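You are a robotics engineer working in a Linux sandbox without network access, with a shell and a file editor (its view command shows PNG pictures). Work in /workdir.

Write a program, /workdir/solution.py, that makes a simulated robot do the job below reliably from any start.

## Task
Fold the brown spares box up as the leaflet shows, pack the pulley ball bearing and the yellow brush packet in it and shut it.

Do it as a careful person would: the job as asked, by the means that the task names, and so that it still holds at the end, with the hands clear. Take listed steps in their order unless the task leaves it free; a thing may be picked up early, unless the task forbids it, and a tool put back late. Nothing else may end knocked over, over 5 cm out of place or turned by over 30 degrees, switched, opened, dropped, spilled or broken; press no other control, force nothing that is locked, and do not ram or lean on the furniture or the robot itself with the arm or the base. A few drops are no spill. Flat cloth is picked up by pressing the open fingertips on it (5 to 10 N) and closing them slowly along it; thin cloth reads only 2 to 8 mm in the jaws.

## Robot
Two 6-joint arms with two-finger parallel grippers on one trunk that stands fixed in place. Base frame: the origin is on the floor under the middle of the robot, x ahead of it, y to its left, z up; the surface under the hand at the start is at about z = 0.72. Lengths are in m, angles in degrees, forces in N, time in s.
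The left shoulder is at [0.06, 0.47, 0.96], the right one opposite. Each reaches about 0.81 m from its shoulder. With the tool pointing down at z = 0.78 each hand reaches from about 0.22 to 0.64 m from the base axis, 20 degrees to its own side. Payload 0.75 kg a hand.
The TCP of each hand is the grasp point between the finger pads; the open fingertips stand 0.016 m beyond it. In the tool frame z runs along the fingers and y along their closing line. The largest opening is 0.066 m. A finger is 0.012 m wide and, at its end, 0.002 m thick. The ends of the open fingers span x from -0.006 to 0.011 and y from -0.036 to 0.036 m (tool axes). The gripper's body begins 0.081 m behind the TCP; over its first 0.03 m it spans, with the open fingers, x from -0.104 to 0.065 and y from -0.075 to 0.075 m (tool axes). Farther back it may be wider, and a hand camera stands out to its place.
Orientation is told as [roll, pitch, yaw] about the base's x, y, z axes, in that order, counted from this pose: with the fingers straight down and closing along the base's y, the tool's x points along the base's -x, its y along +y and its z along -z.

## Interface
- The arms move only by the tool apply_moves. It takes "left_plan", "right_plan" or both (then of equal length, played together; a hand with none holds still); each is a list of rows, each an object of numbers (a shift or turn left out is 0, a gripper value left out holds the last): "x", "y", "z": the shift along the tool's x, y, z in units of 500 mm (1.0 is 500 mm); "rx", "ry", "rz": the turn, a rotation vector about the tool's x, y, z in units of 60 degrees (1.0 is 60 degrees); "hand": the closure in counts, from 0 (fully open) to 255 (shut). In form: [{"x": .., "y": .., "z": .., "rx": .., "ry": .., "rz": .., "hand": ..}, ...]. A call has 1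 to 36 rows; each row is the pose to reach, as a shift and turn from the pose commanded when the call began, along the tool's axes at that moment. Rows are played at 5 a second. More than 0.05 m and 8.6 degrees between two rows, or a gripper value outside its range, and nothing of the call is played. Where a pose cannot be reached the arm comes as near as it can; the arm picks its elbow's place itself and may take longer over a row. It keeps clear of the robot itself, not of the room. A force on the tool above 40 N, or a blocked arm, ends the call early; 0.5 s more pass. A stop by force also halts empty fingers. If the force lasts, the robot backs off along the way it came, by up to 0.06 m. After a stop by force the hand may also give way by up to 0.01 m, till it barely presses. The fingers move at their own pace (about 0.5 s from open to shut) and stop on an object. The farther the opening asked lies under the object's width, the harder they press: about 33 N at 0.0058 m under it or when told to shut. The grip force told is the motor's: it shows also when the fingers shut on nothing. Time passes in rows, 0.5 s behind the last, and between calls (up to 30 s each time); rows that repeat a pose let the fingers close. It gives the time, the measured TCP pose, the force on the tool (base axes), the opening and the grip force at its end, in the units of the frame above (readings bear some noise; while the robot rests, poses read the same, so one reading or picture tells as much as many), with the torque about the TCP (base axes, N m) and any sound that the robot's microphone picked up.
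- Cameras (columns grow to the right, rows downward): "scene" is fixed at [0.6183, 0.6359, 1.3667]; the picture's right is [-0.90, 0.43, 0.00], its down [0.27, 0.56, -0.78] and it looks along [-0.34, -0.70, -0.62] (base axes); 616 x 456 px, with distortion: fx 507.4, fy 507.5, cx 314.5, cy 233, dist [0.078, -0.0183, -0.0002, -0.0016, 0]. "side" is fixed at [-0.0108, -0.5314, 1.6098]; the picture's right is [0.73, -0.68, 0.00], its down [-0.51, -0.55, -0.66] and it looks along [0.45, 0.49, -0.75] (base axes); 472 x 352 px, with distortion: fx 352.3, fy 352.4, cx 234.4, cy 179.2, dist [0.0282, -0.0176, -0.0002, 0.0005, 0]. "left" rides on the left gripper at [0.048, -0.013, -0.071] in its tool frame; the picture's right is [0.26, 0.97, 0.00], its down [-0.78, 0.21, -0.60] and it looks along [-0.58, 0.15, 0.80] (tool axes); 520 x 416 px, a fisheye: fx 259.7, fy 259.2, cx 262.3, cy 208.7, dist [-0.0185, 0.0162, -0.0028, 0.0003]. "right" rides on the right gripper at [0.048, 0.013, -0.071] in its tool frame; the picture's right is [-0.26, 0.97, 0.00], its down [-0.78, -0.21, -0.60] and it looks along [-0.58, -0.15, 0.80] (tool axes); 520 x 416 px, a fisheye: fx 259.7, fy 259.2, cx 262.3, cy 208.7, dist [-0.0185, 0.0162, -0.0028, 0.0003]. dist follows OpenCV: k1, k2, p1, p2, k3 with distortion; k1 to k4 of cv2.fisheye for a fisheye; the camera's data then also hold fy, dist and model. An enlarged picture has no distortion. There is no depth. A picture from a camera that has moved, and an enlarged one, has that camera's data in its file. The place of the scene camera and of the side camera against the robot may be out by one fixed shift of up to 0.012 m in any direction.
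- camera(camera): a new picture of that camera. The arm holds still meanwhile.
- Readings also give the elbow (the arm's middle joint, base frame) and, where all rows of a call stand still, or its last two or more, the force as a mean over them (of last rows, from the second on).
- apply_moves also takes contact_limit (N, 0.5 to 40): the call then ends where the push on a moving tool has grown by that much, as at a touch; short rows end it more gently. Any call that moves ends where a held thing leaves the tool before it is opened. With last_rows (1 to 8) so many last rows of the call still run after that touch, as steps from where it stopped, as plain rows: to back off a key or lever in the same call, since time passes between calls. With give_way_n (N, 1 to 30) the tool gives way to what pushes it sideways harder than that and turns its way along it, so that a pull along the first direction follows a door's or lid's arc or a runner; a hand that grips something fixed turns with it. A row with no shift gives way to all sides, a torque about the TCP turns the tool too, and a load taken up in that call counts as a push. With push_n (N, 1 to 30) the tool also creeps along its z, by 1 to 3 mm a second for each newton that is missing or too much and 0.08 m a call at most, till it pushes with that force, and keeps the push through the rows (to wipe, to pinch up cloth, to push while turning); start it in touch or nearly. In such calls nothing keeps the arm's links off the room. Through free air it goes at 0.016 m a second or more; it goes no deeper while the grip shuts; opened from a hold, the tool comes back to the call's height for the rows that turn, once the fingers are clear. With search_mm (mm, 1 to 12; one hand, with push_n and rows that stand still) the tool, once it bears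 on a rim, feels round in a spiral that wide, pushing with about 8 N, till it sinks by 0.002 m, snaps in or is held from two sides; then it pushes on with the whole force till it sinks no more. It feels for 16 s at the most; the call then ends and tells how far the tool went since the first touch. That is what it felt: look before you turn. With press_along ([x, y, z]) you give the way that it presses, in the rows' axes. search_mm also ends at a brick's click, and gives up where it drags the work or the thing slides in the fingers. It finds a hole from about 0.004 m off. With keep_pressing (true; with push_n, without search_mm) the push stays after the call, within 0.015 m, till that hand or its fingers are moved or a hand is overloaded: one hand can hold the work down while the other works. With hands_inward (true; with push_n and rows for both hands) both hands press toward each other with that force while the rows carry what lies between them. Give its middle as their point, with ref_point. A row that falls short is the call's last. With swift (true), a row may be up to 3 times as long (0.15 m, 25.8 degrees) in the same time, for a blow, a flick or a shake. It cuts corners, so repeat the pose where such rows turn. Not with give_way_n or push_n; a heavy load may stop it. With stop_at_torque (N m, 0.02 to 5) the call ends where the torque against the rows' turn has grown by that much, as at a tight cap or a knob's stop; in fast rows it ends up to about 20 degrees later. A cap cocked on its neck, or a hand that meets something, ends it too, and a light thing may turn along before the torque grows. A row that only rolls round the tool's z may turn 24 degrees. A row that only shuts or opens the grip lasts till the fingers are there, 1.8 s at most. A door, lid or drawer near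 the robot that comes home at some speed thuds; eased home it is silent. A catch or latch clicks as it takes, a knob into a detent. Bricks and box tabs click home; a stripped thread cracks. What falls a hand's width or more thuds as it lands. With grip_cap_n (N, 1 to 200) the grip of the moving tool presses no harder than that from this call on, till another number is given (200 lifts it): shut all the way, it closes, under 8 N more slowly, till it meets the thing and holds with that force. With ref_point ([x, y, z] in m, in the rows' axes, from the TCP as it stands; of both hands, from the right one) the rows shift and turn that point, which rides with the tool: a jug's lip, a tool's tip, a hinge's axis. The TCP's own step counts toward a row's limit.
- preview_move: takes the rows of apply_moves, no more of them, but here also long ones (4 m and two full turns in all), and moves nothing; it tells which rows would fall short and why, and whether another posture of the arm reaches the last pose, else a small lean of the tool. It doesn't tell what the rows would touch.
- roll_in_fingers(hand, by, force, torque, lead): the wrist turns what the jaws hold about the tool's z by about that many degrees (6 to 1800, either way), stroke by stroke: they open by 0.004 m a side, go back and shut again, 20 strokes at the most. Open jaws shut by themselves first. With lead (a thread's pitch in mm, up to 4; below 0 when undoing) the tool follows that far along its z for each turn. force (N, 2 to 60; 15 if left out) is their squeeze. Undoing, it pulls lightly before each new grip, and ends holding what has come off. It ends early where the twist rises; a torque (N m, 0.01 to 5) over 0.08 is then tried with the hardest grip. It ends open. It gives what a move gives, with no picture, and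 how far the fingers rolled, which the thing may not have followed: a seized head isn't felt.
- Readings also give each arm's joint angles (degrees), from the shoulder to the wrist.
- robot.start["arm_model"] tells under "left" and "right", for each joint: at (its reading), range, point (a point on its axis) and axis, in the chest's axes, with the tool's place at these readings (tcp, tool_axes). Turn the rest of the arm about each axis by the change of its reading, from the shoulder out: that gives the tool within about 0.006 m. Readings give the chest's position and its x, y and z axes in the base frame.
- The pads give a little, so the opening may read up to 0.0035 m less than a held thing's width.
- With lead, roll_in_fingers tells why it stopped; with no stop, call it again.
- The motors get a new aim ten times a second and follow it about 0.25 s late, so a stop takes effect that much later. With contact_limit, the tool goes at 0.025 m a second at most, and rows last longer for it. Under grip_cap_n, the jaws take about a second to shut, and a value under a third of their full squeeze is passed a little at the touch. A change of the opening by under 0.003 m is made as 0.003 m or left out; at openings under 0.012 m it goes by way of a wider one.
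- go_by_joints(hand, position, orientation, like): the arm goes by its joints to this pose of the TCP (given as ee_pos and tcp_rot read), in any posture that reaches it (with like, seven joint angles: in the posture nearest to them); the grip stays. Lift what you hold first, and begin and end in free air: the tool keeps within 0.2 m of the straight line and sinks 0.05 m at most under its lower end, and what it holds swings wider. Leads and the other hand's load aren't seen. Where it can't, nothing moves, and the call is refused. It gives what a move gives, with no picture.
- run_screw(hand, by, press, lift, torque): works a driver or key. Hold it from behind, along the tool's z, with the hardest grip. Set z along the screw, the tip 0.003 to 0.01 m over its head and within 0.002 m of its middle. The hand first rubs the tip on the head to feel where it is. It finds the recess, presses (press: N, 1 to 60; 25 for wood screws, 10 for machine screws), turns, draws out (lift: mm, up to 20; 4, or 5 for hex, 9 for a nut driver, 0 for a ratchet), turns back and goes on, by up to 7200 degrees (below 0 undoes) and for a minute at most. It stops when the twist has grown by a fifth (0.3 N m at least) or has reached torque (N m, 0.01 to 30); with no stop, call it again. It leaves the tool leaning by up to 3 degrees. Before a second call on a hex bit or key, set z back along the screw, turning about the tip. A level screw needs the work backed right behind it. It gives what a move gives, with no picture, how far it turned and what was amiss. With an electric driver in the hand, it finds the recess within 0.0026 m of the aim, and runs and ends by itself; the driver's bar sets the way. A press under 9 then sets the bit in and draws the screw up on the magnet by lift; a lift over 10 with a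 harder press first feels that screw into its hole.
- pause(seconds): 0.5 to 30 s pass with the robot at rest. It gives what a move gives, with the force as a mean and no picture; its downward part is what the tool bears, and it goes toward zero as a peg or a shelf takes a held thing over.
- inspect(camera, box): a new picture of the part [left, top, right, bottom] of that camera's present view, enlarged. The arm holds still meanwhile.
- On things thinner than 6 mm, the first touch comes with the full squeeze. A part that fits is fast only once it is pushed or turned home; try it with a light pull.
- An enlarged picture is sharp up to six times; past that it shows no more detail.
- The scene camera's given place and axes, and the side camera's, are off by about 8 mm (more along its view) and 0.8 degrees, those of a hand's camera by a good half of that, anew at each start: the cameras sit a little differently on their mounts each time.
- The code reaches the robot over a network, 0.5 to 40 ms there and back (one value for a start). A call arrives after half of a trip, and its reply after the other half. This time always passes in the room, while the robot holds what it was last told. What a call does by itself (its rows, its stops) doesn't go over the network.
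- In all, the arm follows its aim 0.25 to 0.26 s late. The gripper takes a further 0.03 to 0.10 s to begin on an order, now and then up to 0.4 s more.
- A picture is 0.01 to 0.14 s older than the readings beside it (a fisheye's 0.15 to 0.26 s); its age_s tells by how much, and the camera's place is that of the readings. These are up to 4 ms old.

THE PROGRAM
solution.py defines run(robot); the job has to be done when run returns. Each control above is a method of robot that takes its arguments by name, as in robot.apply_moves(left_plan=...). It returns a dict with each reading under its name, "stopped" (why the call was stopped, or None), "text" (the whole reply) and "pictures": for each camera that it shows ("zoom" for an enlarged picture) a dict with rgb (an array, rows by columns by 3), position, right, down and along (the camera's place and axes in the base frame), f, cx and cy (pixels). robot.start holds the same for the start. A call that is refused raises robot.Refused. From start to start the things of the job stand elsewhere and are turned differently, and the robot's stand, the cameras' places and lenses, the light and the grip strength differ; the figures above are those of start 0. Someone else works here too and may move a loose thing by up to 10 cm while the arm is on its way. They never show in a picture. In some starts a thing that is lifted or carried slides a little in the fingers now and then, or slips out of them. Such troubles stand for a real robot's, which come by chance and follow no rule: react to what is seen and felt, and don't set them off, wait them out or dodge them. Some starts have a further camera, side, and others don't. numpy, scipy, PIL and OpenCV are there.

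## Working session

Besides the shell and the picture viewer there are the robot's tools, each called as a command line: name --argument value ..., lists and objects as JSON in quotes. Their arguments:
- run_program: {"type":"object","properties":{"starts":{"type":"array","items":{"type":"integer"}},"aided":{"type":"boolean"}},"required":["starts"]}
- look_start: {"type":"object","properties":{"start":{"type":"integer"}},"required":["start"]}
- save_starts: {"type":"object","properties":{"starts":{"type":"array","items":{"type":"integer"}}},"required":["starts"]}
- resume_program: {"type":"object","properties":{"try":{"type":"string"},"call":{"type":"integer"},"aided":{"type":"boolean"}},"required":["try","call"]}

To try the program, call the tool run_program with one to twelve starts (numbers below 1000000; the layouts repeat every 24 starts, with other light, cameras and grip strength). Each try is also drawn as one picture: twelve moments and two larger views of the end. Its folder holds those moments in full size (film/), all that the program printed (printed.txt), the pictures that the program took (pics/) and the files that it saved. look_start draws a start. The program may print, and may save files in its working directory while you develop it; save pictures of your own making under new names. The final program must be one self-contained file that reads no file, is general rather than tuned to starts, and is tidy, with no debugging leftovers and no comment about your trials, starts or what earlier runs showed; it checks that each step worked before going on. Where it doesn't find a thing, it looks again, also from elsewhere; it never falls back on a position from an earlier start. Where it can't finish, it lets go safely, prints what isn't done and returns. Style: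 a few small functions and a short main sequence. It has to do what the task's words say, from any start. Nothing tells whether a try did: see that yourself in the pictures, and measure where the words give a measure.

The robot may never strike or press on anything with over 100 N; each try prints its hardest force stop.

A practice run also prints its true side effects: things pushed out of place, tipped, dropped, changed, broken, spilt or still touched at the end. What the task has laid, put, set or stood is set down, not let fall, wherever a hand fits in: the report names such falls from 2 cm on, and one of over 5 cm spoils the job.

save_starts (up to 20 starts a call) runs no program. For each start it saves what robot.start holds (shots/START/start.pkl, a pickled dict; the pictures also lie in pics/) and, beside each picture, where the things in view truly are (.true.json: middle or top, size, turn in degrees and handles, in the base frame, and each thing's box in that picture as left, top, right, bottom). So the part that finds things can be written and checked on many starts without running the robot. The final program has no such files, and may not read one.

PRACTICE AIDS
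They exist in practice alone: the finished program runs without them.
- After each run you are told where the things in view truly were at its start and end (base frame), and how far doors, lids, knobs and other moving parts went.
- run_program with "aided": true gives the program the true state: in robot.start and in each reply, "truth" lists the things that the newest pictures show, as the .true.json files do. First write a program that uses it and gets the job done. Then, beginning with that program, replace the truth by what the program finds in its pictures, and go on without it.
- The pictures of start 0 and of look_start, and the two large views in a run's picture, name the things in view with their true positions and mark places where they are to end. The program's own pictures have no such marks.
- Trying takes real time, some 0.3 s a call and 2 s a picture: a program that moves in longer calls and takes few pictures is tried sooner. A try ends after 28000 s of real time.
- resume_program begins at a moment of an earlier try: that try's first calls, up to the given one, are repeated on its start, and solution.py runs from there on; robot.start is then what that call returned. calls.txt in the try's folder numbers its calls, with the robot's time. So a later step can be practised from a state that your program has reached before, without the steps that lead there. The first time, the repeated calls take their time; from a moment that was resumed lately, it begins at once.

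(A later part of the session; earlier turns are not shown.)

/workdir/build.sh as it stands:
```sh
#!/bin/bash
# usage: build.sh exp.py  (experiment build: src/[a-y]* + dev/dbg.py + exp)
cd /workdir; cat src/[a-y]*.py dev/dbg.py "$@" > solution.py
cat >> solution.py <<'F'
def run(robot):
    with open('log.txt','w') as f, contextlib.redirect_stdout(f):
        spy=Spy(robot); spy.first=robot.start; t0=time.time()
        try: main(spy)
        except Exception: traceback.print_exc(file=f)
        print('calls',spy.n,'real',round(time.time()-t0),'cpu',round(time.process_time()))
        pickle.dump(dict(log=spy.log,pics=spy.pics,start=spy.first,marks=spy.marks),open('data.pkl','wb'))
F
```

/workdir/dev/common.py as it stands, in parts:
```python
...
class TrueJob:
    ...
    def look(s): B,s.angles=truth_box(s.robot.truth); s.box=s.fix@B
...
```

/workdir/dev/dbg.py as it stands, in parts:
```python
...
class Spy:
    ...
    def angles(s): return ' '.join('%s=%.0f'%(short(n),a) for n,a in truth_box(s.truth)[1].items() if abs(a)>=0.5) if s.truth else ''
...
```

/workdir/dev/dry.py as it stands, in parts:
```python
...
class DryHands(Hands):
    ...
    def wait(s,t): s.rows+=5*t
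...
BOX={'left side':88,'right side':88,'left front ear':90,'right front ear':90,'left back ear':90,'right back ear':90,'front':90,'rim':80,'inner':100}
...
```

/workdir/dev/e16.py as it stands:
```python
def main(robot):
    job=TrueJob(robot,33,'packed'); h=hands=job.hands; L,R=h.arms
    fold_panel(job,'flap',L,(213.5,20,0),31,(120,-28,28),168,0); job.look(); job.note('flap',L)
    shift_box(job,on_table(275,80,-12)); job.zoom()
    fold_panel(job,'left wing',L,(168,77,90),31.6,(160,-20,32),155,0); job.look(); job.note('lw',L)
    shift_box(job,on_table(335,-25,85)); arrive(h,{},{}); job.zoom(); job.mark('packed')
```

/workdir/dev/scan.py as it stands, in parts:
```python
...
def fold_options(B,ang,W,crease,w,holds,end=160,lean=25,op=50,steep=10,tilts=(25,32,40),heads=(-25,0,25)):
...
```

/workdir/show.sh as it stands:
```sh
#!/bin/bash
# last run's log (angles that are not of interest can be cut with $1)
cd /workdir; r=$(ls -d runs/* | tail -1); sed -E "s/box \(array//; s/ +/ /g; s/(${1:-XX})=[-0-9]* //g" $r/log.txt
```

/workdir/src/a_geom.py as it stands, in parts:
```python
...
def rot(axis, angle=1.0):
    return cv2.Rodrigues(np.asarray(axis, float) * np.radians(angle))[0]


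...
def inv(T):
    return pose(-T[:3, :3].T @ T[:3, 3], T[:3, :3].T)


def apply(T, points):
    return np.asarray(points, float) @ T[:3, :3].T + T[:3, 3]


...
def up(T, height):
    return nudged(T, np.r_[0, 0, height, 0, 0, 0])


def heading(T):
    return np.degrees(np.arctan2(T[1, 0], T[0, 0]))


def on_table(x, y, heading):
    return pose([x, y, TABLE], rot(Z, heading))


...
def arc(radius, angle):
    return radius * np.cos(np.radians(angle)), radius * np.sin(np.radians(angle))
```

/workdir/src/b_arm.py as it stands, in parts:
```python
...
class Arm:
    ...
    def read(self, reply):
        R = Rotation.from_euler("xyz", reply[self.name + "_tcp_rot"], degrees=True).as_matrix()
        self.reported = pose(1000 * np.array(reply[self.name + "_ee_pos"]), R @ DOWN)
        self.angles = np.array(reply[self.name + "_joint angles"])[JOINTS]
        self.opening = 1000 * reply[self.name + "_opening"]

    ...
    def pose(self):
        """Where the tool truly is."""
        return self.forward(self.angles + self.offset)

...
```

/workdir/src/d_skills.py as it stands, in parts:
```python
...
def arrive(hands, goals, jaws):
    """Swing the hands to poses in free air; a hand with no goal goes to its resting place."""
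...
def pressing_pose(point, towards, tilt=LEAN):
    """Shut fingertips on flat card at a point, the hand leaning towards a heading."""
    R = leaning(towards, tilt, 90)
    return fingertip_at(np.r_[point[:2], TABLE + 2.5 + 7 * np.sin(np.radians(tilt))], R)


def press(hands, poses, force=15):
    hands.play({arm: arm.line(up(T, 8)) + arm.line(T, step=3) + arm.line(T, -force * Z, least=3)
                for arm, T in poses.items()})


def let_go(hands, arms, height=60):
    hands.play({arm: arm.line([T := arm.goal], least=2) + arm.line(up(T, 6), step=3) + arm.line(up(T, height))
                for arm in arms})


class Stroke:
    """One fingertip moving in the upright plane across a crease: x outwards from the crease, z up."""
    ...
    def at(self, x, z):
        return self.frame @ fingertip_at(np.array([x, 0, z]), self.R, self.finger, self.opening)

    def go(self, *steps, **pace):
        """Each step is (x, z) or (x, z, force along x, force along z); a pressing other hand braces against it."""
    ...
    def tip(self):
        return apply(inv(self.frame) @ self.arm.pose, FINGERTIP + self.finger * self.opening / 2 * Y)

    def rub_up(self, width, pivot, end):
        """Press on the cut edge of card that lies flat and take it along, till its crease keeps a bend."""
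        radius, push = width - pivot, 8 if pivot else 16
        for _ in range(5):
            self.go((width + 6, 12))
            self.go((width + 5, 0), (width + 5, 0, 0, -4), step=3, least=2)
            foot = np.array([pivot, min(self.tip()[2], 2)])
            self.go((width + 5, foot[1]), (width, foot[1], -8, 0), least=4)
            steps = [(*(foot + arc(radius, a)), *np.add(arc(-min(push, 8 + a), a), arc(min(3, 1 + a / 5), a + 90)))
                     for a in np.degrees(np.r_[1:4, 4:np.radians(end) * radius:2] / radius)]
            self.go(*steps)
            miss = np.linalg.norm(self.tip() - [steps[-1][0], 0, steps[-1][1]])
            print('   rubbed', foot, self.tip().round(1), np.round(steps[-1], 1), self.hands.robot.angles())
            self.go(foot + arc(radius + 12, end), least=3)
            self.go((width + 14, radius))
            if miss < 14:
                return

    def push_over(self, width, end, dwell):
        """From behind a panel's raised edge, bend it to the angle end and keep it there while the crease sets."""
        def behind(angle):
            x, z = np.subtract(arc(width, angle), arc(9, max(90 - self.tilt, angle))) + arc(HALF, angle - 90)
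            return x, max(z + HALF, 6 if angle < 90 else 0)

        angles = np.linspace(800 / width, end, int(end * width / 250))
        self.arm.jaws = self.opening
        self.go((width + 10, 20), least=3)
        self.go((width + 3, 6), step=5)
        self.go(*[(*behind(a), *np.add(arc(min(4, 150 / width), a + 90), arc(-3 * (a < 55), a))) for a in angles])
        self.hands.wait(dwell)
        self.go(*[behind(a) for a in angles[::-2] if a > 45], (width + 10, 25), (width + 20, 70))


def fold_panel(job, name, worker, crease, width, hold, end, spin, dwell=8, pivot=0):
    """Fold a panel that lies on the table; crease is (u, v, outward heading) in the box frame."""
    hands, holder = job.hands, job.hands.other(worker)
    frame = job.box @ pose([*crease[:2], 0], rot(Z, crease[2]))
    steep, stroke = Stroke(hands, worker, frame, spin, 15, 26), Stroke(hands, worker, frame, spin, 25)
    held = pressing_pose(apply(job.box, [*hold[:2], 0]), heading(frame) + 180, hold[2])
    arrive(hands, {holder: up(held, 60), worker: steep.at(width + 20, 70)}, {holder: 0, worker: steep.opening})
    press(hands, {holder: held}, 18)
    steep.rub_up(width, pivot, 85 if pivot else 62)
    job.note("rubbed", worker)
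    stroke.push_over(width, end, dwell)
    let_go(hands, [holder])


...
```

resume_program --try "033_start3" --call 400 --aided true

```text
start 3: the program ran to its end; ended at 924 s after 51 calls; force stops 0; side effects: spares box lid is still touched; spares box left dust is still touched; picture: runs/035_start3/film.png
truly, at the start (base frame, m): brown spares box middle [0.324, -0.033, 0.721], turned -92.0 degrees; pulley ball bearing middle [0.393, 0.183, 0.731], turned 169.0 degrees; brown spares box inside top [0.325, -0.033, 0.723], turned -92.0 degrees; yellow brush packet middle [0.416, -0.233, 0.731], turned -55.0 degrees; brown spares box right back ear middle [0.401, -0.136, 0.721], turned to 0.0 degrees (shut 90.0, open 0.0); brown spares box right side middle [0.32, -0.134, 0.721], turned to 0.0 degrees (shut 90.0, open 0.0); brown spares box right lid wing middle [0.48, -0.129, 0.721], turned to 0.0 degrees (shut 90.0, open 0.0); brown spares box left side middle [0.327, 0.068, 0.721], turned to 0.0 degrees (shut 90.0, open 0.0); brown spares box right front ear middle [0.238, -0.131, 0.721], turned to -0.0 degrees (shut 90.0, open 0.0); brown spares box left back ear middle [0.407, 0.065, 0.721], turned to 0.0 degrees (shut 90.0, open 0.0); brown spares box back wall middle [0.405, -0.035, 0.721], turned to -0.0 degrees (shut 90.0, open 0.0); brown spares box left front ear middle [0.244, 0.071, 0.721], turned to -0.0 degrees (shut 90.0, open 0.0); brown spares box lid middle [0.481, -0.038, 0.721], turned to -0.0 degrees (shut 90.0, open 0.0); brown spares box left lid wing middle [0.486, 0.053, 0.721], turned to 0.0 degrees (shut 90.0, open 0.0); brown spares box front wall middle [0.242, -0.03, 0.721], turned to -0.0 degrees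 (shut 90.0, open 0.0); brown spares box wall top middle [0.219, -0.03, 0.721], turned to -0.0 degrees (shut 90.0, open 0.0)
truly, at the end (base frame, m): brown spares box middle [0.279, 0.079, 0.721], turned -102.0 degrees; pulley ball bearing middle [0.288, 0.11, 0.734], turned 67.0 degrees; brown spares box inside top [0.281, 0.079, 0.723], turned -102.0 degrees; yellow brush packet middle [0.277, 0.045, 0.734], turned 168.0 degrees; brown spares box left lid wing middle [0.454, 0.135, 0.722], turned to 1.4 degrees (shut 90.0, open 0.0); brown spares box lid middle [0.433, 0.047, 0.721], turned to 0.0 degrees (shut 90.0, open 0.0); brown spares box right lid wing middle [0.42, -0.027, 0.736], turned to 98.4 degrees (shut 90.0, open 0.0); brown spares box lid flap middle [0.503, 0.032, 0.722], turned to 0.4 degrees (shut 90.0, open 0.0); brown spares box back wall middle [0.358, 0.062, 0.721], turned to -0.0 degrees (shut 90.0, open 0.0); brown spares box right back ear middle [0.324, 0.009, 0.741], turned to 90.0 degrees (shut 90.0, open 0.0); brown spares box left back ear middle [0.349, 0.125, 0.741], turned to 87.1 degrees (shut 90.0, open 0.0); brown spares box right side middle [0.262, -0.001, 0.741], turned to 89.6 degrees (shut 90.0, open 0.0); brown spares box left side middle [0.296, 0.159, 0.741], turned to 89.4 degrees (shut 90.0, open 0.0); brown spares box inner wall middle [0.225, 0.091, 0.742], turned to 98.4 degrees (shut 90.0, open 0.0); brown spares box right front ear middle [0.21, 0.035, 0.741], turned to 89.5 degrees (shut 90.0, open 0.0); brown spares box wall top middle [0.222, 0.091, 0.761], turned to 80.4 degrees (shut 90.0, open 0.0)
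truly, parts that move: brown spares box right back ear turns from 90 (shut) to 0 (open) degrees: 0 at the start, 0 to 90.1 on the way, 90 at the end; brown spares box right side turns from 90 (shut) to 0 (open) degrees: 0 at the start, 0 to 89.7 on the way, 89.6 at the end; brown spares box right lid wing turns from 90 (shut) to 0 (open) degrees: 0 at the start, 0 to 98.5 on the way, 98.4 at the end; brown spares box left side turns from 90 (shut) to 0 (open) degrees: 0 at the start, 0 to 89.4 on the way, 89.4 at the end; brown spares box right front ear turns from 90 (shut) to 0 (open) degrees: -0 at the start, -0 to 89.5 on the way, 89.5 at the end; brown spares box left back ear turns from 90 (shut) to 0 (open) degrees: 0 at the start, 0 to 87.2 on the way, 87.1 at the end; brown spares box back wall turns from 90 (shut) to 0 (open) degrees: -0 at the start, -0.1 to 0.2 on the way, -0 at the end; brown spares box left front ear turns from 90 (shut) to 0 (open) degrees: -0 at the start, -0 to 89.5 on the way, 89.5 at the end
```

```bash
cd /workdir; ./show.sh 'LBE|RBE|LFE|RFE|front|rim|inner'
```

```text
 rubbed [ 0. -0.2586493] [-3.5 20.2 23.1] [ 15.9 26.4 -10.8 -12.2] LS=89 RS=90 RW=98
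 rubbed [ 0. -0.34664025] [-4.7 19.7 23. ] [ 15.9 26.3 -10.8 -12.2] LS=89 RS=90 RW=98
 rubbed [ 0. -0.37029754] [-3.7 19.8 23. ] [ 15.9 26.2 -10.8 -12.2] LS=89 RS=90 RW=98
 rubbed [ 0. -0.49428454] [-3. 20.8 22.3] [ 15.9 26.1 -10.8 -12.2] flap=1 LS=89 RS=90 RW=98
 rubbed [ 0. -0.4392935] [-4.1 20. 23.6] [ 15.9 26.2 -10.8 -12.2] LS=89 RS=90 RW=98
#432 rubbed l err [-0.7 -1.1 1.9] F [-6. -9. -7.] op 26.0 LS=89 RS=90 RW=98 ([366., -36., 97.]), 0)
#438 flap l err [1.3 0.4 1.4] F [-5. -6. -6.] op 50.0 LS=89 RS=90 RW=98 ([366., -36., 97.]), 0)
#441 pinch 1.7 l err [0.7 0.5 1.2] F [ 1. -1. 6.] op 1.7 LS=89 RS=90 RW=98 ([365., -36., 97.]), 0)
zoom LS=89 RS=90 RW=98 [275.2 79.7 -11.8]
 * call 451 stopped stopped in row 5 (left hand): the arm was blocked (hand on something outside); the commanded pose is now the measured one
Traceback (most recent call last):
 File "solution.py", line 786, in run
 try: main(spy)
 ~~~~^^^^^
 File "solution.py", line 781, in main
 fold_panel(job,'left wing',L,(168,77,90),31.6,(160,-20,32),155,0); job.look(); job.note('lw',L)
 ~~~~~~~~~~^^^^^^^^^^^^^^^^^^^^^^^^^^^^^^^^^^^^^^^^^^^^^^^^^^^^^^^
 File "solution.py", line 609, in fold_panel
 steep.rub_up(width, pivot, 85 if pivot else 62)
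 ~~~~~~~~~~~~^^^^^^^^^^^^^^^^^^^^^^^^^^^^^^^^^^^
 File "solution.py", line 578, in rub_up
 self.go(*steps)
 ~~~~~~~^^^^^^^^
 File "solution.py", line 563, in go
 self.hands.play(commands)
 ~~~~~~~~~~~~~~~^^^^^^^^^^
 File "solution.py", line 288, in play
 raise Trouble(stopped)
<run_path>.Trouble: stopped in row 5 (left hand): the arm was blocked (hand on something outside); the commanded pose is now the measured one
calls 451 real 166 cpu 5
```

```bash
cd /workdir; cat > dev/e17.py <<'F'
def main(robot):
    job=TrueJob(robot,33,'packed'); h=hands=job.hands; L,R=h.arms
    w=31; name='flap'; W,H=L,R
    frame=job.box@pose([213.5,0,0]); held=pressing_pose(apply(job.box,[130,-35,0]),heading(frame)+180,28)
    arrive(h,{H:up(held,60),W:Stroke(h,W,frame,0,15).at(w+20,70)},{H:0,W:36}); press(h,{H:held},20)
    for tilt,push,across,hold in ((15,12,3,1),(15,6,3,0),(15,13,3,0),(38,9,4,0),(38,13,4,0)):
        job.look(); frame=job.box@pose([213.5,0,0]); s=Stroke(h,W,frame,0,tilt,36); print('trial',tilt,push,across); ref=[]
        def say():
            job.look(); a=job.angles[name]; t=apply(inv(job.box@pose([213.5,0,0]))@frame,s.tip()); p=rot(Y,a)@(t-[0,0,1.5])-[w,0,0]; ref.append(p); f=frame[:3,:3].T@robot.last['left_force']
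            print('  a%.1f (%.1f %.1f %.0f) F %.0f %.0f %.0f'%(a,p[0],p[2],p[1],*f),end=';'); return p[0]<ref[0][0]-5
        s.go((w+6,12)); s.go((w+4,0),(w+4,0,0,-4),step=3,least=2); z0=s.tip()[2]; print(' table',z0.round(1),end='')
        s.go((w+4,z0+.5),(w,z0+.5,-min(push,8),0),least=4); say()
        for z in (2.5,5,6.5) if hold else (3,6,7.5,9,10.5,12,14):
            a=np.degrees(z/w); s.go((*np.add(arc(w,a),(0,z0)),*np.add(arc(-push,a),arc(across*min(1,a/14),a+90))),least=2)
            if say(): break
        else:
            if hold:
                robot.inspect(camera='left',box=[230,150,360,254])
                for k in range(4):
                    h.wait(2); say()
        s.go((w+8,20),least=3); print()
    s.go((w+20,70)); let_go(h,[H])
F
./build.sh dev/common.py dev/e17.py
```

```text
(no output)
```

resume_program --try "033_start3" --call 400 --aided true

```text
start 3: the program ran to its end; ended at 877 s after 53 calls; force stops 0; side effects: none; picture: runs/036_start3/film.png
truly, at the start (base frame, m): brown spares box middle [0.324, -0.033, 0.721], turned -92.0 degrees; pulley ball bearing middle [0.393, 0.183, 0.731], turned 169.0 degrees; brown spares box inside top [0.325, -0.033, 0.723], turned -92.0 degrees; yellow brush packet middle [0.416, -0.233, 0.731], turned -55.0 degrees; brown spares box right back ear middle [0.401, -0.136, 0.721], turned to 0.0 degrees (shut 90.0, open 0.0); brown spares box right side middle [0.32, -0.134, 0.721], turned to 0.0 degrees (shut 90.0, open 0.0); brown spares box right lid wing middle [0.48, -0.129, 0.721], turned to 0.0 degrees (shut 90.0, open 0.0); brown spares box left side middle [0.327, 0.068, 0.721], turned to 0.0 degrees (shut 90.0, open 0.0); brown spares box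 right front ear middle [0.238, -0.131, 0.721], turned to -0.0 degrees (shut 90.0, open 0.0); brown spares box left back ear middle [0.407, 0.065, 0.721], turned to 0.0 degrees (shut 90.0, open 0.0); brown spares box back wall middle [0.405, -0.035, 0.721], turned to -0.0 degrees (shut 90.0, open 0.0); brown spares box left front ear middle [0.244, 0.071, 0.721], turned to -0.0 degrees (shut 90.0, open 0.0); brown spares box lid middle [0.481, -0.038, 0.721], turned to -0.0 degrees (shut 90.0, open 0.0); brown spares box left lid wing middle [0.486, 0.053, 0.721], turned to 0.0 degrees (shut 90.0, open 0.0); brown spares box front wall middle [0.242, -0.03, 0.721], turned to -0.0 degrees (shut 90.0, open 0.0); brown spares box wall top middle [0.219, -0.03, 0.721], turned to -0.0 degrees (shut 90.0, open 0.0)
truly, at the end (base frame, m): brown spares box middle [0.353, -0.027, 0.721], turned 1.0 degrees; pulley ball bearing middle [0.32, -0.025, 0.734], turned 169.0 degrees; brown spares box inside top [0.353, -0.025, 0.723], turned 1.0 degrees; yellow brush packet middle [0.386, -0.022, 0.734], turned -90.0 degrees; brown spares box right lid wing middle [0.426, 0.134, 0.736], turned to 98.4 degrees (shut 90.0, open 0.0); brown spares box lid middle [0.351, 0.13, 0.722], turned to -0.0 degrees (shut 90.0, open 0.0); brown spares box right back ear middle [0.411, 0.032, 0.741], turned to 90.0 degrees (shut 90.0, open 0.0); brown spares box back wall middle [0.352, 0.054, 0.721], turned to 0.0 degrees (shut 90.0, open 0.0); brown spares box lid flap middle [0.35, 0.201, 0.727], turned to 20.3 degrees (shut 90.0, open 0.0); brown spares box left back ear middle [0.292, 0.032, 0.741], turned to 87.1 degrees (shut 90.0, open 0.0); brown spares box right side middle [0.434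, -0.026, 0.741], turned to 89.6 degrees (shut 90.0, open 0.0); brown spares box left lid wing middle [0.26, 0.132, 0.722], turned to 0.2 degrees (shut 90.0, open 0.0); brown spares box left side middle [0.271, -0.028, 0.741], turned to 89.1 degrees (shut 90.0, open 0.0); brown spares box wall top middle [0.353, -0.085, 0.761], turned to 80.3 degrees (shut 90.0, open 0.0); brown spares box inner wall middle [0.353, -0.082, 0.742], turned to 98.5 degrees (shut 90.0, open 0.0); brown spares box front wall middle [0.353, -0.089, 0.741], turned to 89.3 degrees (shut 90.0, open 0.0)
truly, parts that move: brown spares box right back ear turns from 90 (shut) to 0 (open) degrees: 0 at the start, 0 to 90.1 on the way, 90 at the end; brown spares box right side turns from 90 (shut) to 0 (open) degrees: 0 at the start, 0 to 89.7 on the way, 89.6 at the end; brown spares box right lid wing turns from 90 (shut) to 0 (open) degrees: 0 at the start, 0 to 98.5 on the way, 98.4 at the end; brown spares box left side turns from 90 (shut) to 0 (open) degrees: 0 at the start, 0 to 89.2 on the way, 89.1 at the end; brown spares box right front ear turns from 90 (shut) to 0 (open) degrees: -0 at the start, -0 to -0 on the way, -0 at the end; brown spares box left back ear turns from 90 (shut) to 0 (open) degrees: 0 at the start, 0 to 87.2 on the way, 87.1 at the end; brown spares box back wall turns from 90 (shut) to 0 (open) degrees: -0 at the start, -0.2 to -0 on the way, 0 at the end; brown spares box left front ear turns from 90 (shut) to 0 (open) degrees: -0 at the start, -0 to 89.5 on the way, 89.5 at the end
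```

```bash
cd /workdir; ./show.sh 'LBE|RBE|LFE|RFE|front|rim|inner'
```

```text
trial 15 12 3
 table -0.3 a0.0 (-0.6 -1.7 2) F 17 7 9; a0.2 (-1.4 -0.9 2) F 14 -2 -8; a2.7 (-1.3 -0.9 2) F 15 -3 -10; a6.7 (-1.1 -1.2 2) F 16 -2 -10; a7.9 (-1.9 -0.7 2) F 16 -2 -9; a8.8 (-1.8 -0.6 2) F 18 -2 -8; a9.6 (-1.8 -1.0 2) F 16 -2 -7; a10.3 (-1.9 -0.7 3) F 17 -2 -7;
trial 15 6 3
 table -0.1 a-0.0 (-1.0 -0.9 1) F 14 8 8; a0.4 (-1.2 -0.9 1) F 7 -1 -8; a5.7 (-1.0 -0.9 -3) F 10 1 -10; a9.2 (-0.9 -0.8 -3) F 7 -2 -10; a11.8 (-1.3 -0.5 -3) F 10 -1 -10; a13.4 (-1.0 -0.8 -3) F 9 -1 -11; a15.1 (-1.4 -1.0 -2) F 8 -2 -11; a0.6 (-20.5 15.5 5) F 1 1 -5;
trial 15 13 3
 table -0.1 a0.6 (-1.0 -1.9 1) F 16 7 7; a0.8 (-2.4 -0.9 0) F 13 -7 -9; a7.6 (-2.3 -0.7 0) F 16 -4 -11; a9.3 (-2.4 -0.9 1) F 16 -3 -10; a9.7 (-2.3 -1.2 1) F 15 -5 -9; a12.6 (-2.3 -0.6 0) F 14 -7 -10; a14.7 (-1.8 -0.5 0) F 14 -6 -11; a19.1 (-1.7 -0.6 1) F 16 -3 -10;
trial 38 9 4
 table 0.1 a11.2 (-4.3 -6.2 2) F 12 4 9; a17.4 (-6.7 -7.1 4) F 7 -2 -10; a23.0 (-7.8 -6.0 4) F 5 -7 -11; a31.3 (-8.9 -5.1 3) F 4 -8 -10; a38.0 (-12.5 -4.6 8) F 3 -8 -11;
trial 38 13 4
 table 0.2 a24.1 (-13.3 -8.0 7) F 7 4 5; a38.1 (-17.9 -4.9 12) F 5 -1 -9; a43.6 (-18.1 -3.8 12) F 3 -7 -13; a47.1 (-18.5 -2.1 13) F 4 -3 -10;
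calls 453 real 121 cpu 2
```

```bash
cd /workdir
python3 - <<'F'
s=open('src/d_skills.py').read()
old=s[s.index("    def rub_up("):s.index("    def push_over(")]
new='''    def rub_up(self, width, pivot, end, push, lift):
        """Press on the cut edge of card that lies flat and take it along, till its crease keeps a bend."""
        radius = width - pivot
        for _ in range(5):
            self.go((width + 6, 12))
            self.go((width + 5, 0), (width + 5, 0, 0, -4), step=3, least=2)
            foot = np.array([pivot, min(self.tip()[2], 2)])
            self.go((width + 5, foot[1] + 0.3), (width, foot[1] + 0.3, -8, 0), least=4)
            steps = [(*(foot + arc(radius, a)), *np.add(arc(-min(push, 8 + a), a), arc(lift * min(1, a / 12), a + 90)))
                     for a in np.degrees(np.r_[1:12:1.5, 13:np.radians(end) * radius:2.5] / radius)]
            self.go(*steps)
            miss = np.linalg.norm(self.tip() - [steps[-1][0], 0, steps[-1][1]])
            print('   rubbed', foot.round(1), self.tip().round(1), np.round(steps[-1], 1), self.hands.robot.angles())
            self.go(foot + arc(radius + 12, end), least=3)
            self.go((width + 14, radius))
            if miss < 14:
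                return

'''
s=s.replace(old,new)
s=s.replace("steep.rub_up(width, pivot, 85 if pivot else 62)","steep.rub_up(width, pivot, *((85, 8, 3) if pivot else (58, 13, 5.5) if name == 'flap' else (58, 11, 4)))")
s=s.replace("press(hands, {holder: held}, 18)","press(hands, {holder: held}, 20)").replace("spin, 15, 26)","spin, 15, 30)")
open('src/d_skills.py','w').write(s)
F
cat > /tmp/s1.py <<'F'
exec(open('/workdir/dev/scan.py').read())
for vw,vh in((0,-25),(10,-20),(0,-35),(-15,-40)):
    B=on_table(335,-25,85); r=fold_options(B,dict(BOX,**{'right wing':95,'left wing':95}),L,(213.5,vw,0),31,[(120,vh),(128,vh)],end=168,heads=(0,),tilts=(25,28,31),steep=15)
    if r: print(vw,r[0][1:])
F
python3 /tmp/s1.py | tr -d "'{}"; sed -i "s/(213.5,20,0),31,(120,-28,28)/(213.5,5,0),31,(124,-25,28)/" dev/e16.py; ./build.sh dev/common.py dev/e16.py
```

```text
0 (0, (120, -25), 28, 0, leaf: 150, plat: 98, lim: 22, q4: 41, reach: 48, card: 21, hands: 17)
10 (0, (120, -20), 28, 0, leaf: 153, plat: 89, lim: 23, q4: 39, reach: 51, card: 21, hands: 19)
0 (0, (120, -35), 28, 0, leaf: 143, plat: 98, lim: 19, q4: 41, reach: 44, card: 21, hands: 21)
-15 (0, (120, -40), 28, 0, leaf: 140, plat: 113, lim: 18, q4: 44, reach: 41, card: 21, hands: 17)
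```

resume_program --try "033_start3" --call 400 --aided true

```text
start 3: the program ran to its end; ended at 1006 s after 91 calls; force stops 0; side effects: none; picture: runs/037_start3/film.png
truly, at the start (base frame, m): brown spares box middle [0.324, -0.033, 0.721], turned -92.0 degrees; pulley ball bearing middle [0.393, 0.183, 0.731], turned 169.0 degrees; brown spares box inside top [0.325, -0.033, 0.723], turned -92.0 degrees; yellow brush packet middle [0.416, -0.233, 0.731], turned -55.0 degrees; brown spares box right back ear middle [0.401, -0.136, 0.721], turned to 0.0 degrees (shut 90.0, open 0.0); brown spares box right side middle [0.32, -0.134, 0.721], turned to 0.0 degrees (shut 90.0, open 0.0); brown spares box right lid wing middle [0.48, -0.129, 0.721], turned to 0.0 degrees (shut 90.0, open 0.0); brown spares box left side middle [0.327, 0.068, 0.721], turned to 0.0 degrees (shut 90.0, open 0.0); brown spares box right front ear middle [0.238, -0.131, 0.721], turned to -0.0 degrees (shut 90.0, open 0.0); brown spares box left back ear middle [0.407, 0.065, 0.721], turned to 0.0 degrees (shut 90.0, open 0.0); brown spares box back wall middle [0.405, -0.035, 0.721], turned to -0.0 degrees (shut 90.0, open 0.0); brown spares box left front ear middle [0.244, 0.071, 0.721], turned to -0.0 degrees (shut 90.0, open 0.0); brown spares box lid middle [0.481, -0.038, 0.721], turned to -0.0 degrees (shut 90.0, open 0.0); brown spares box left lid wing middle [0.486, 0.053, 0.721], turned to 0.0 degrees (shut 90.0, open 0.0); brown spares box front wall middle [0.242, -0.03, 0.721], turned to -0.0 degrees (shut 90.0, open 0.0); brown spares box wall top middle [0.219, -0.03, 0.721], turned to -0.0 degrees (shut 90.0, open 0.0)
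truly, at the end (base frame, m): brown spares box middle [0.339, -0.02, 0.721], turned -6.0 degrees; pulley ball bearing middle [0.307, -0.014, 0.734], turned 163.0 degrees; brown spares box inside top [0.339, -0.018, 0.723], turned -6.0 degrees; yellow brush packet middle [0.373, -0.019, 0.734], turned -96.0 degrees; brown spares box lid flap middle [0.36, 0.189, 0.736], turned to 102.7 degrees (shut 90.0, open 0.0); brown spares box left lid wing middle [0.281, 0.146, 0.736], turned to 99.8 degrees (shut 90.0, open 0.0); brown spares box lid middle [0.355, 0.137, 0.722], turned to -0.1 degrees (shut 90.0, open 0.0); brown spares box right lid wing middle [0.429, 0.132, 0.736], turned to 98.3 degrees (shut 90.0, open 0.0); leaflet middle [0.635, -0.406, 0.853], turned -93.0 degrees; brown spares box wall top middle [0.333, -0.078, 0.761], turned to 80.4 degrees (shut 90.0, open 0.0); brown spares box front wall middle [0.333, -0.081, 0.741], turned to 89.3 degrees (shut 90.0, open 0.0); brown spares box inner wall middle [0.333, -0.074, 0.742], turned to 98.4 degrees (shut 90.0, open 0.0); brown spares box left front ear middle [0.276, -0.072, 0.741], turned to 89.5 degrees (shut 90.0, open 0.0); brown spares box back wall middle [0.347, 0.061, 0.722], turned to 0.1 degrees (shut 90.0, open 0.0); brown spares box left back ear middle [0.286, 0.045, 0.741], turned to 87.0 degrees (shut 90.0, open 0.0); brown spares box right back ear middle [0.404, 0.032, 0.741], turned to 90.0 degrees (shut 90.0, open 0.0)
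truly, parts that move: brown spares box right back ear turns from 90 (shut) to 0 (open) degrees: 0 at the start, 0 to 90.1 on the way, 90 at the end; brown spares box right side turns from 90 (shut) to 0 (open) degrees: 0 at the start, 0 to 89.9 on the way, 89.9 at the end; brown spares box right lid wing turns from 90 (shut) to 0 (open) degrees: 0 at the start, 0 to 98.5 on the way, 98.3 at the end; brown spares box left side turns from 90 (shut) to 0 (open) degrees: 0 at the start, 0 to 89.2 on the way, 89 at the end; brown spares box right front ear turns from 90 (shut) to 0 (open) degrees: -0 at the start, -0 to -0 on the way, -0 at the end; brown spares box left back ear turns from 90 (shut) to 0 (open) degrees: 0 at the start, 0 to 87.2 on the way, 87 at the end; brown spares box back wall turns from 90 (shut) to 0 (open) degrees: -0 at the start, -0.2 to 0.2 on the way, 0.1 at the end; brown spares box left front ear turns from 90 (shut) to 0 (open) degrees: -0 at the start, -0 to 89.5 on the way, 89.5 at the end
```

```bash
cd /workdir; ./show.sh 'LBE|RBE|LFE|RFE|front|rim|inner'
```

```text
 rubbed [0. 0.1] [-7.3 19.1 25.6] [ 17.2 25.9 -11.8 -7.8] flap=6 LS=89 RS=90 RW=98
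 rubbed [ 0. -0.2] [ 2.8 12.5 22.9] [ 17.2 25.6 -11.8 -7.8] flap=84 LS=89 RS=90 RW=98
 rubbed [ 0. -0.4] [ 2.3 15.9 20.1] [ 17.2 25.4 -11.8 -7.8] flap=84 LS=89 RS=90 RW=98
 rubbed [ 0. -0.2] [ 1.9 16.1 21. ] [ 17.2 25.6 -11.8 -7.8] flap=86 LS=89 RS=90 RW=98
 rubbed [ 0. -0.2] [ 2.1 15.9 21.1] [ 17.2 25.6 -11.8 -7.8] flap=87 LS=89 RS=90 RW=98
#432 rubbed l err [-0.4 -0.8 1.5] F [-5. -9. -5.] op 30.0 flap=47 LS=89 RS=90 RW=98 ([351., -27., 90.]), 0)
#438 flap l err [1.4 0.7 0.3] F [-5. -7. -6.] op 50.0 flap=103 LS=89 RS=90 RW=98 ([351., -26., 90.]), 0)
#441 pinch 1.7 r err [ 0.6 -0.4 0.4] F [-3. 2. 5.] op 1.7 flap=103 LS=89 RS=90 RW=98 ([351., -26., 90.]), 0)
zoom flap=103 LS=89 RS=90 RW=98 [271.2 82.7 -11.8]
 rubbed [ 0. -0.2] [-29.5 29.8 21.5] [18. 25.8 -9.6 -6.8] flap=103 LS=89 LW=6 RS=90 RW=98
 rubbed [ 0. -0.3] [-16.2 19.9 23.1] [18. 25.7 -9.6 -6.8] flap=103 LS=89 LW=131 RS=90 RW=98
 rubbed [0 2] [-30.2 28.9 26.1] [18. 28. -9.6 -6.8] flap=103 LS=89 LW=75 RS=90 RW=98
 rubbed [ 0. -0.4] [-28.8 28.2 23.8] [18. 25.6 -9.6 -6.8] flap=103 LS=89 LW=81 RS=90 RW=98
 rubbed [0 2] [-28.7 29.1 22.6] [18. 28. -9.6 -6.8] flap=103 LS=89 LW=81 RS=90 RW=98
#477 rubbed l err [ 0.1 0.2 -0.7] F [15. -5. -6.] op 30.0 flap=103 LS=89 LW=74 RS=90 RW=98 ([275., 83., -12.]), 0)
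#483 lw l err [-1.9 1.3 -2.2] F [ 9. -3. -6.] op 50.0 flap=103 LS=89 LW=100 RS=90 RW=98 ([275., 83., -12.]), 0)
#486 pinch 1.7 r err [-0.8 -0.5 0. ] F [-1. -9. 5.] op 1.7 flap=103 LS=89 LW=100 RS=90 RW=98 ([275., 83., -12.]), 0)
zoom flap=103 LS=89 LW=100 RS=90 RW=98 [335.5 -20.1 84.2]
MARK packed call 491
calls 491 real 300 cpu 4
```

```bash
cd /workdir; ls; ls dev src; cat build.sh show.sh
```

```text
build.sh
dev
mont.py
old
pics
runs
shots
show.sh
solution.py
src
start0
dev:
all.pkl
cal.pkl
clear.py
common.py
dbg.py
dry.py
e10.py
e11.py
e12.py
e13.py
e14.py
e15.py
e16.py
e17.py
e4.py
e5.py
e6.py
e7.py
e8.py
e9.py
kin0.pkl
layouts.py
obs5.pkl
off.py
scan.py

src:
a_geom.py
b_arm.py
c_vision.py
d_skills.py
#!/bin/bash
# usage: build.sh exp.py  (experiment build: src/[a-y]* + dev/dbg.py + exp)
cd /workdir; cat src/[a-y]*.py dev/dbg.py "$@" > solution.py
cat >> solution.py <<'F'
def run(robot):
    with open('log.txt','w') as f, contextlib.redirect_stdout(f):
        spy=Spy(robot); spy.first=robot.start; t0=time.time()
        try: main(spy)
        except Exception: traceback.print_exc(file=f)
        print('calls',spy.n,'real',round(time.time()-t0),'cpu',round(time.process_time()))
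        pickle.dump(dict(log=spy.log,pics=spy.pics,start=spy.first,marks=spy.marks),open('data.pkl','wb'))
F
#!/bin/bash
# last run's log (angles that are not of interest can be cut with $1)
cd /workdir; r=$(ls -d runs/* | tail -1); sed -E "s/box \(array//; s/ +/ /g; s/(${1:-XX})=[-0-9]* //g" $r/log.txt
```

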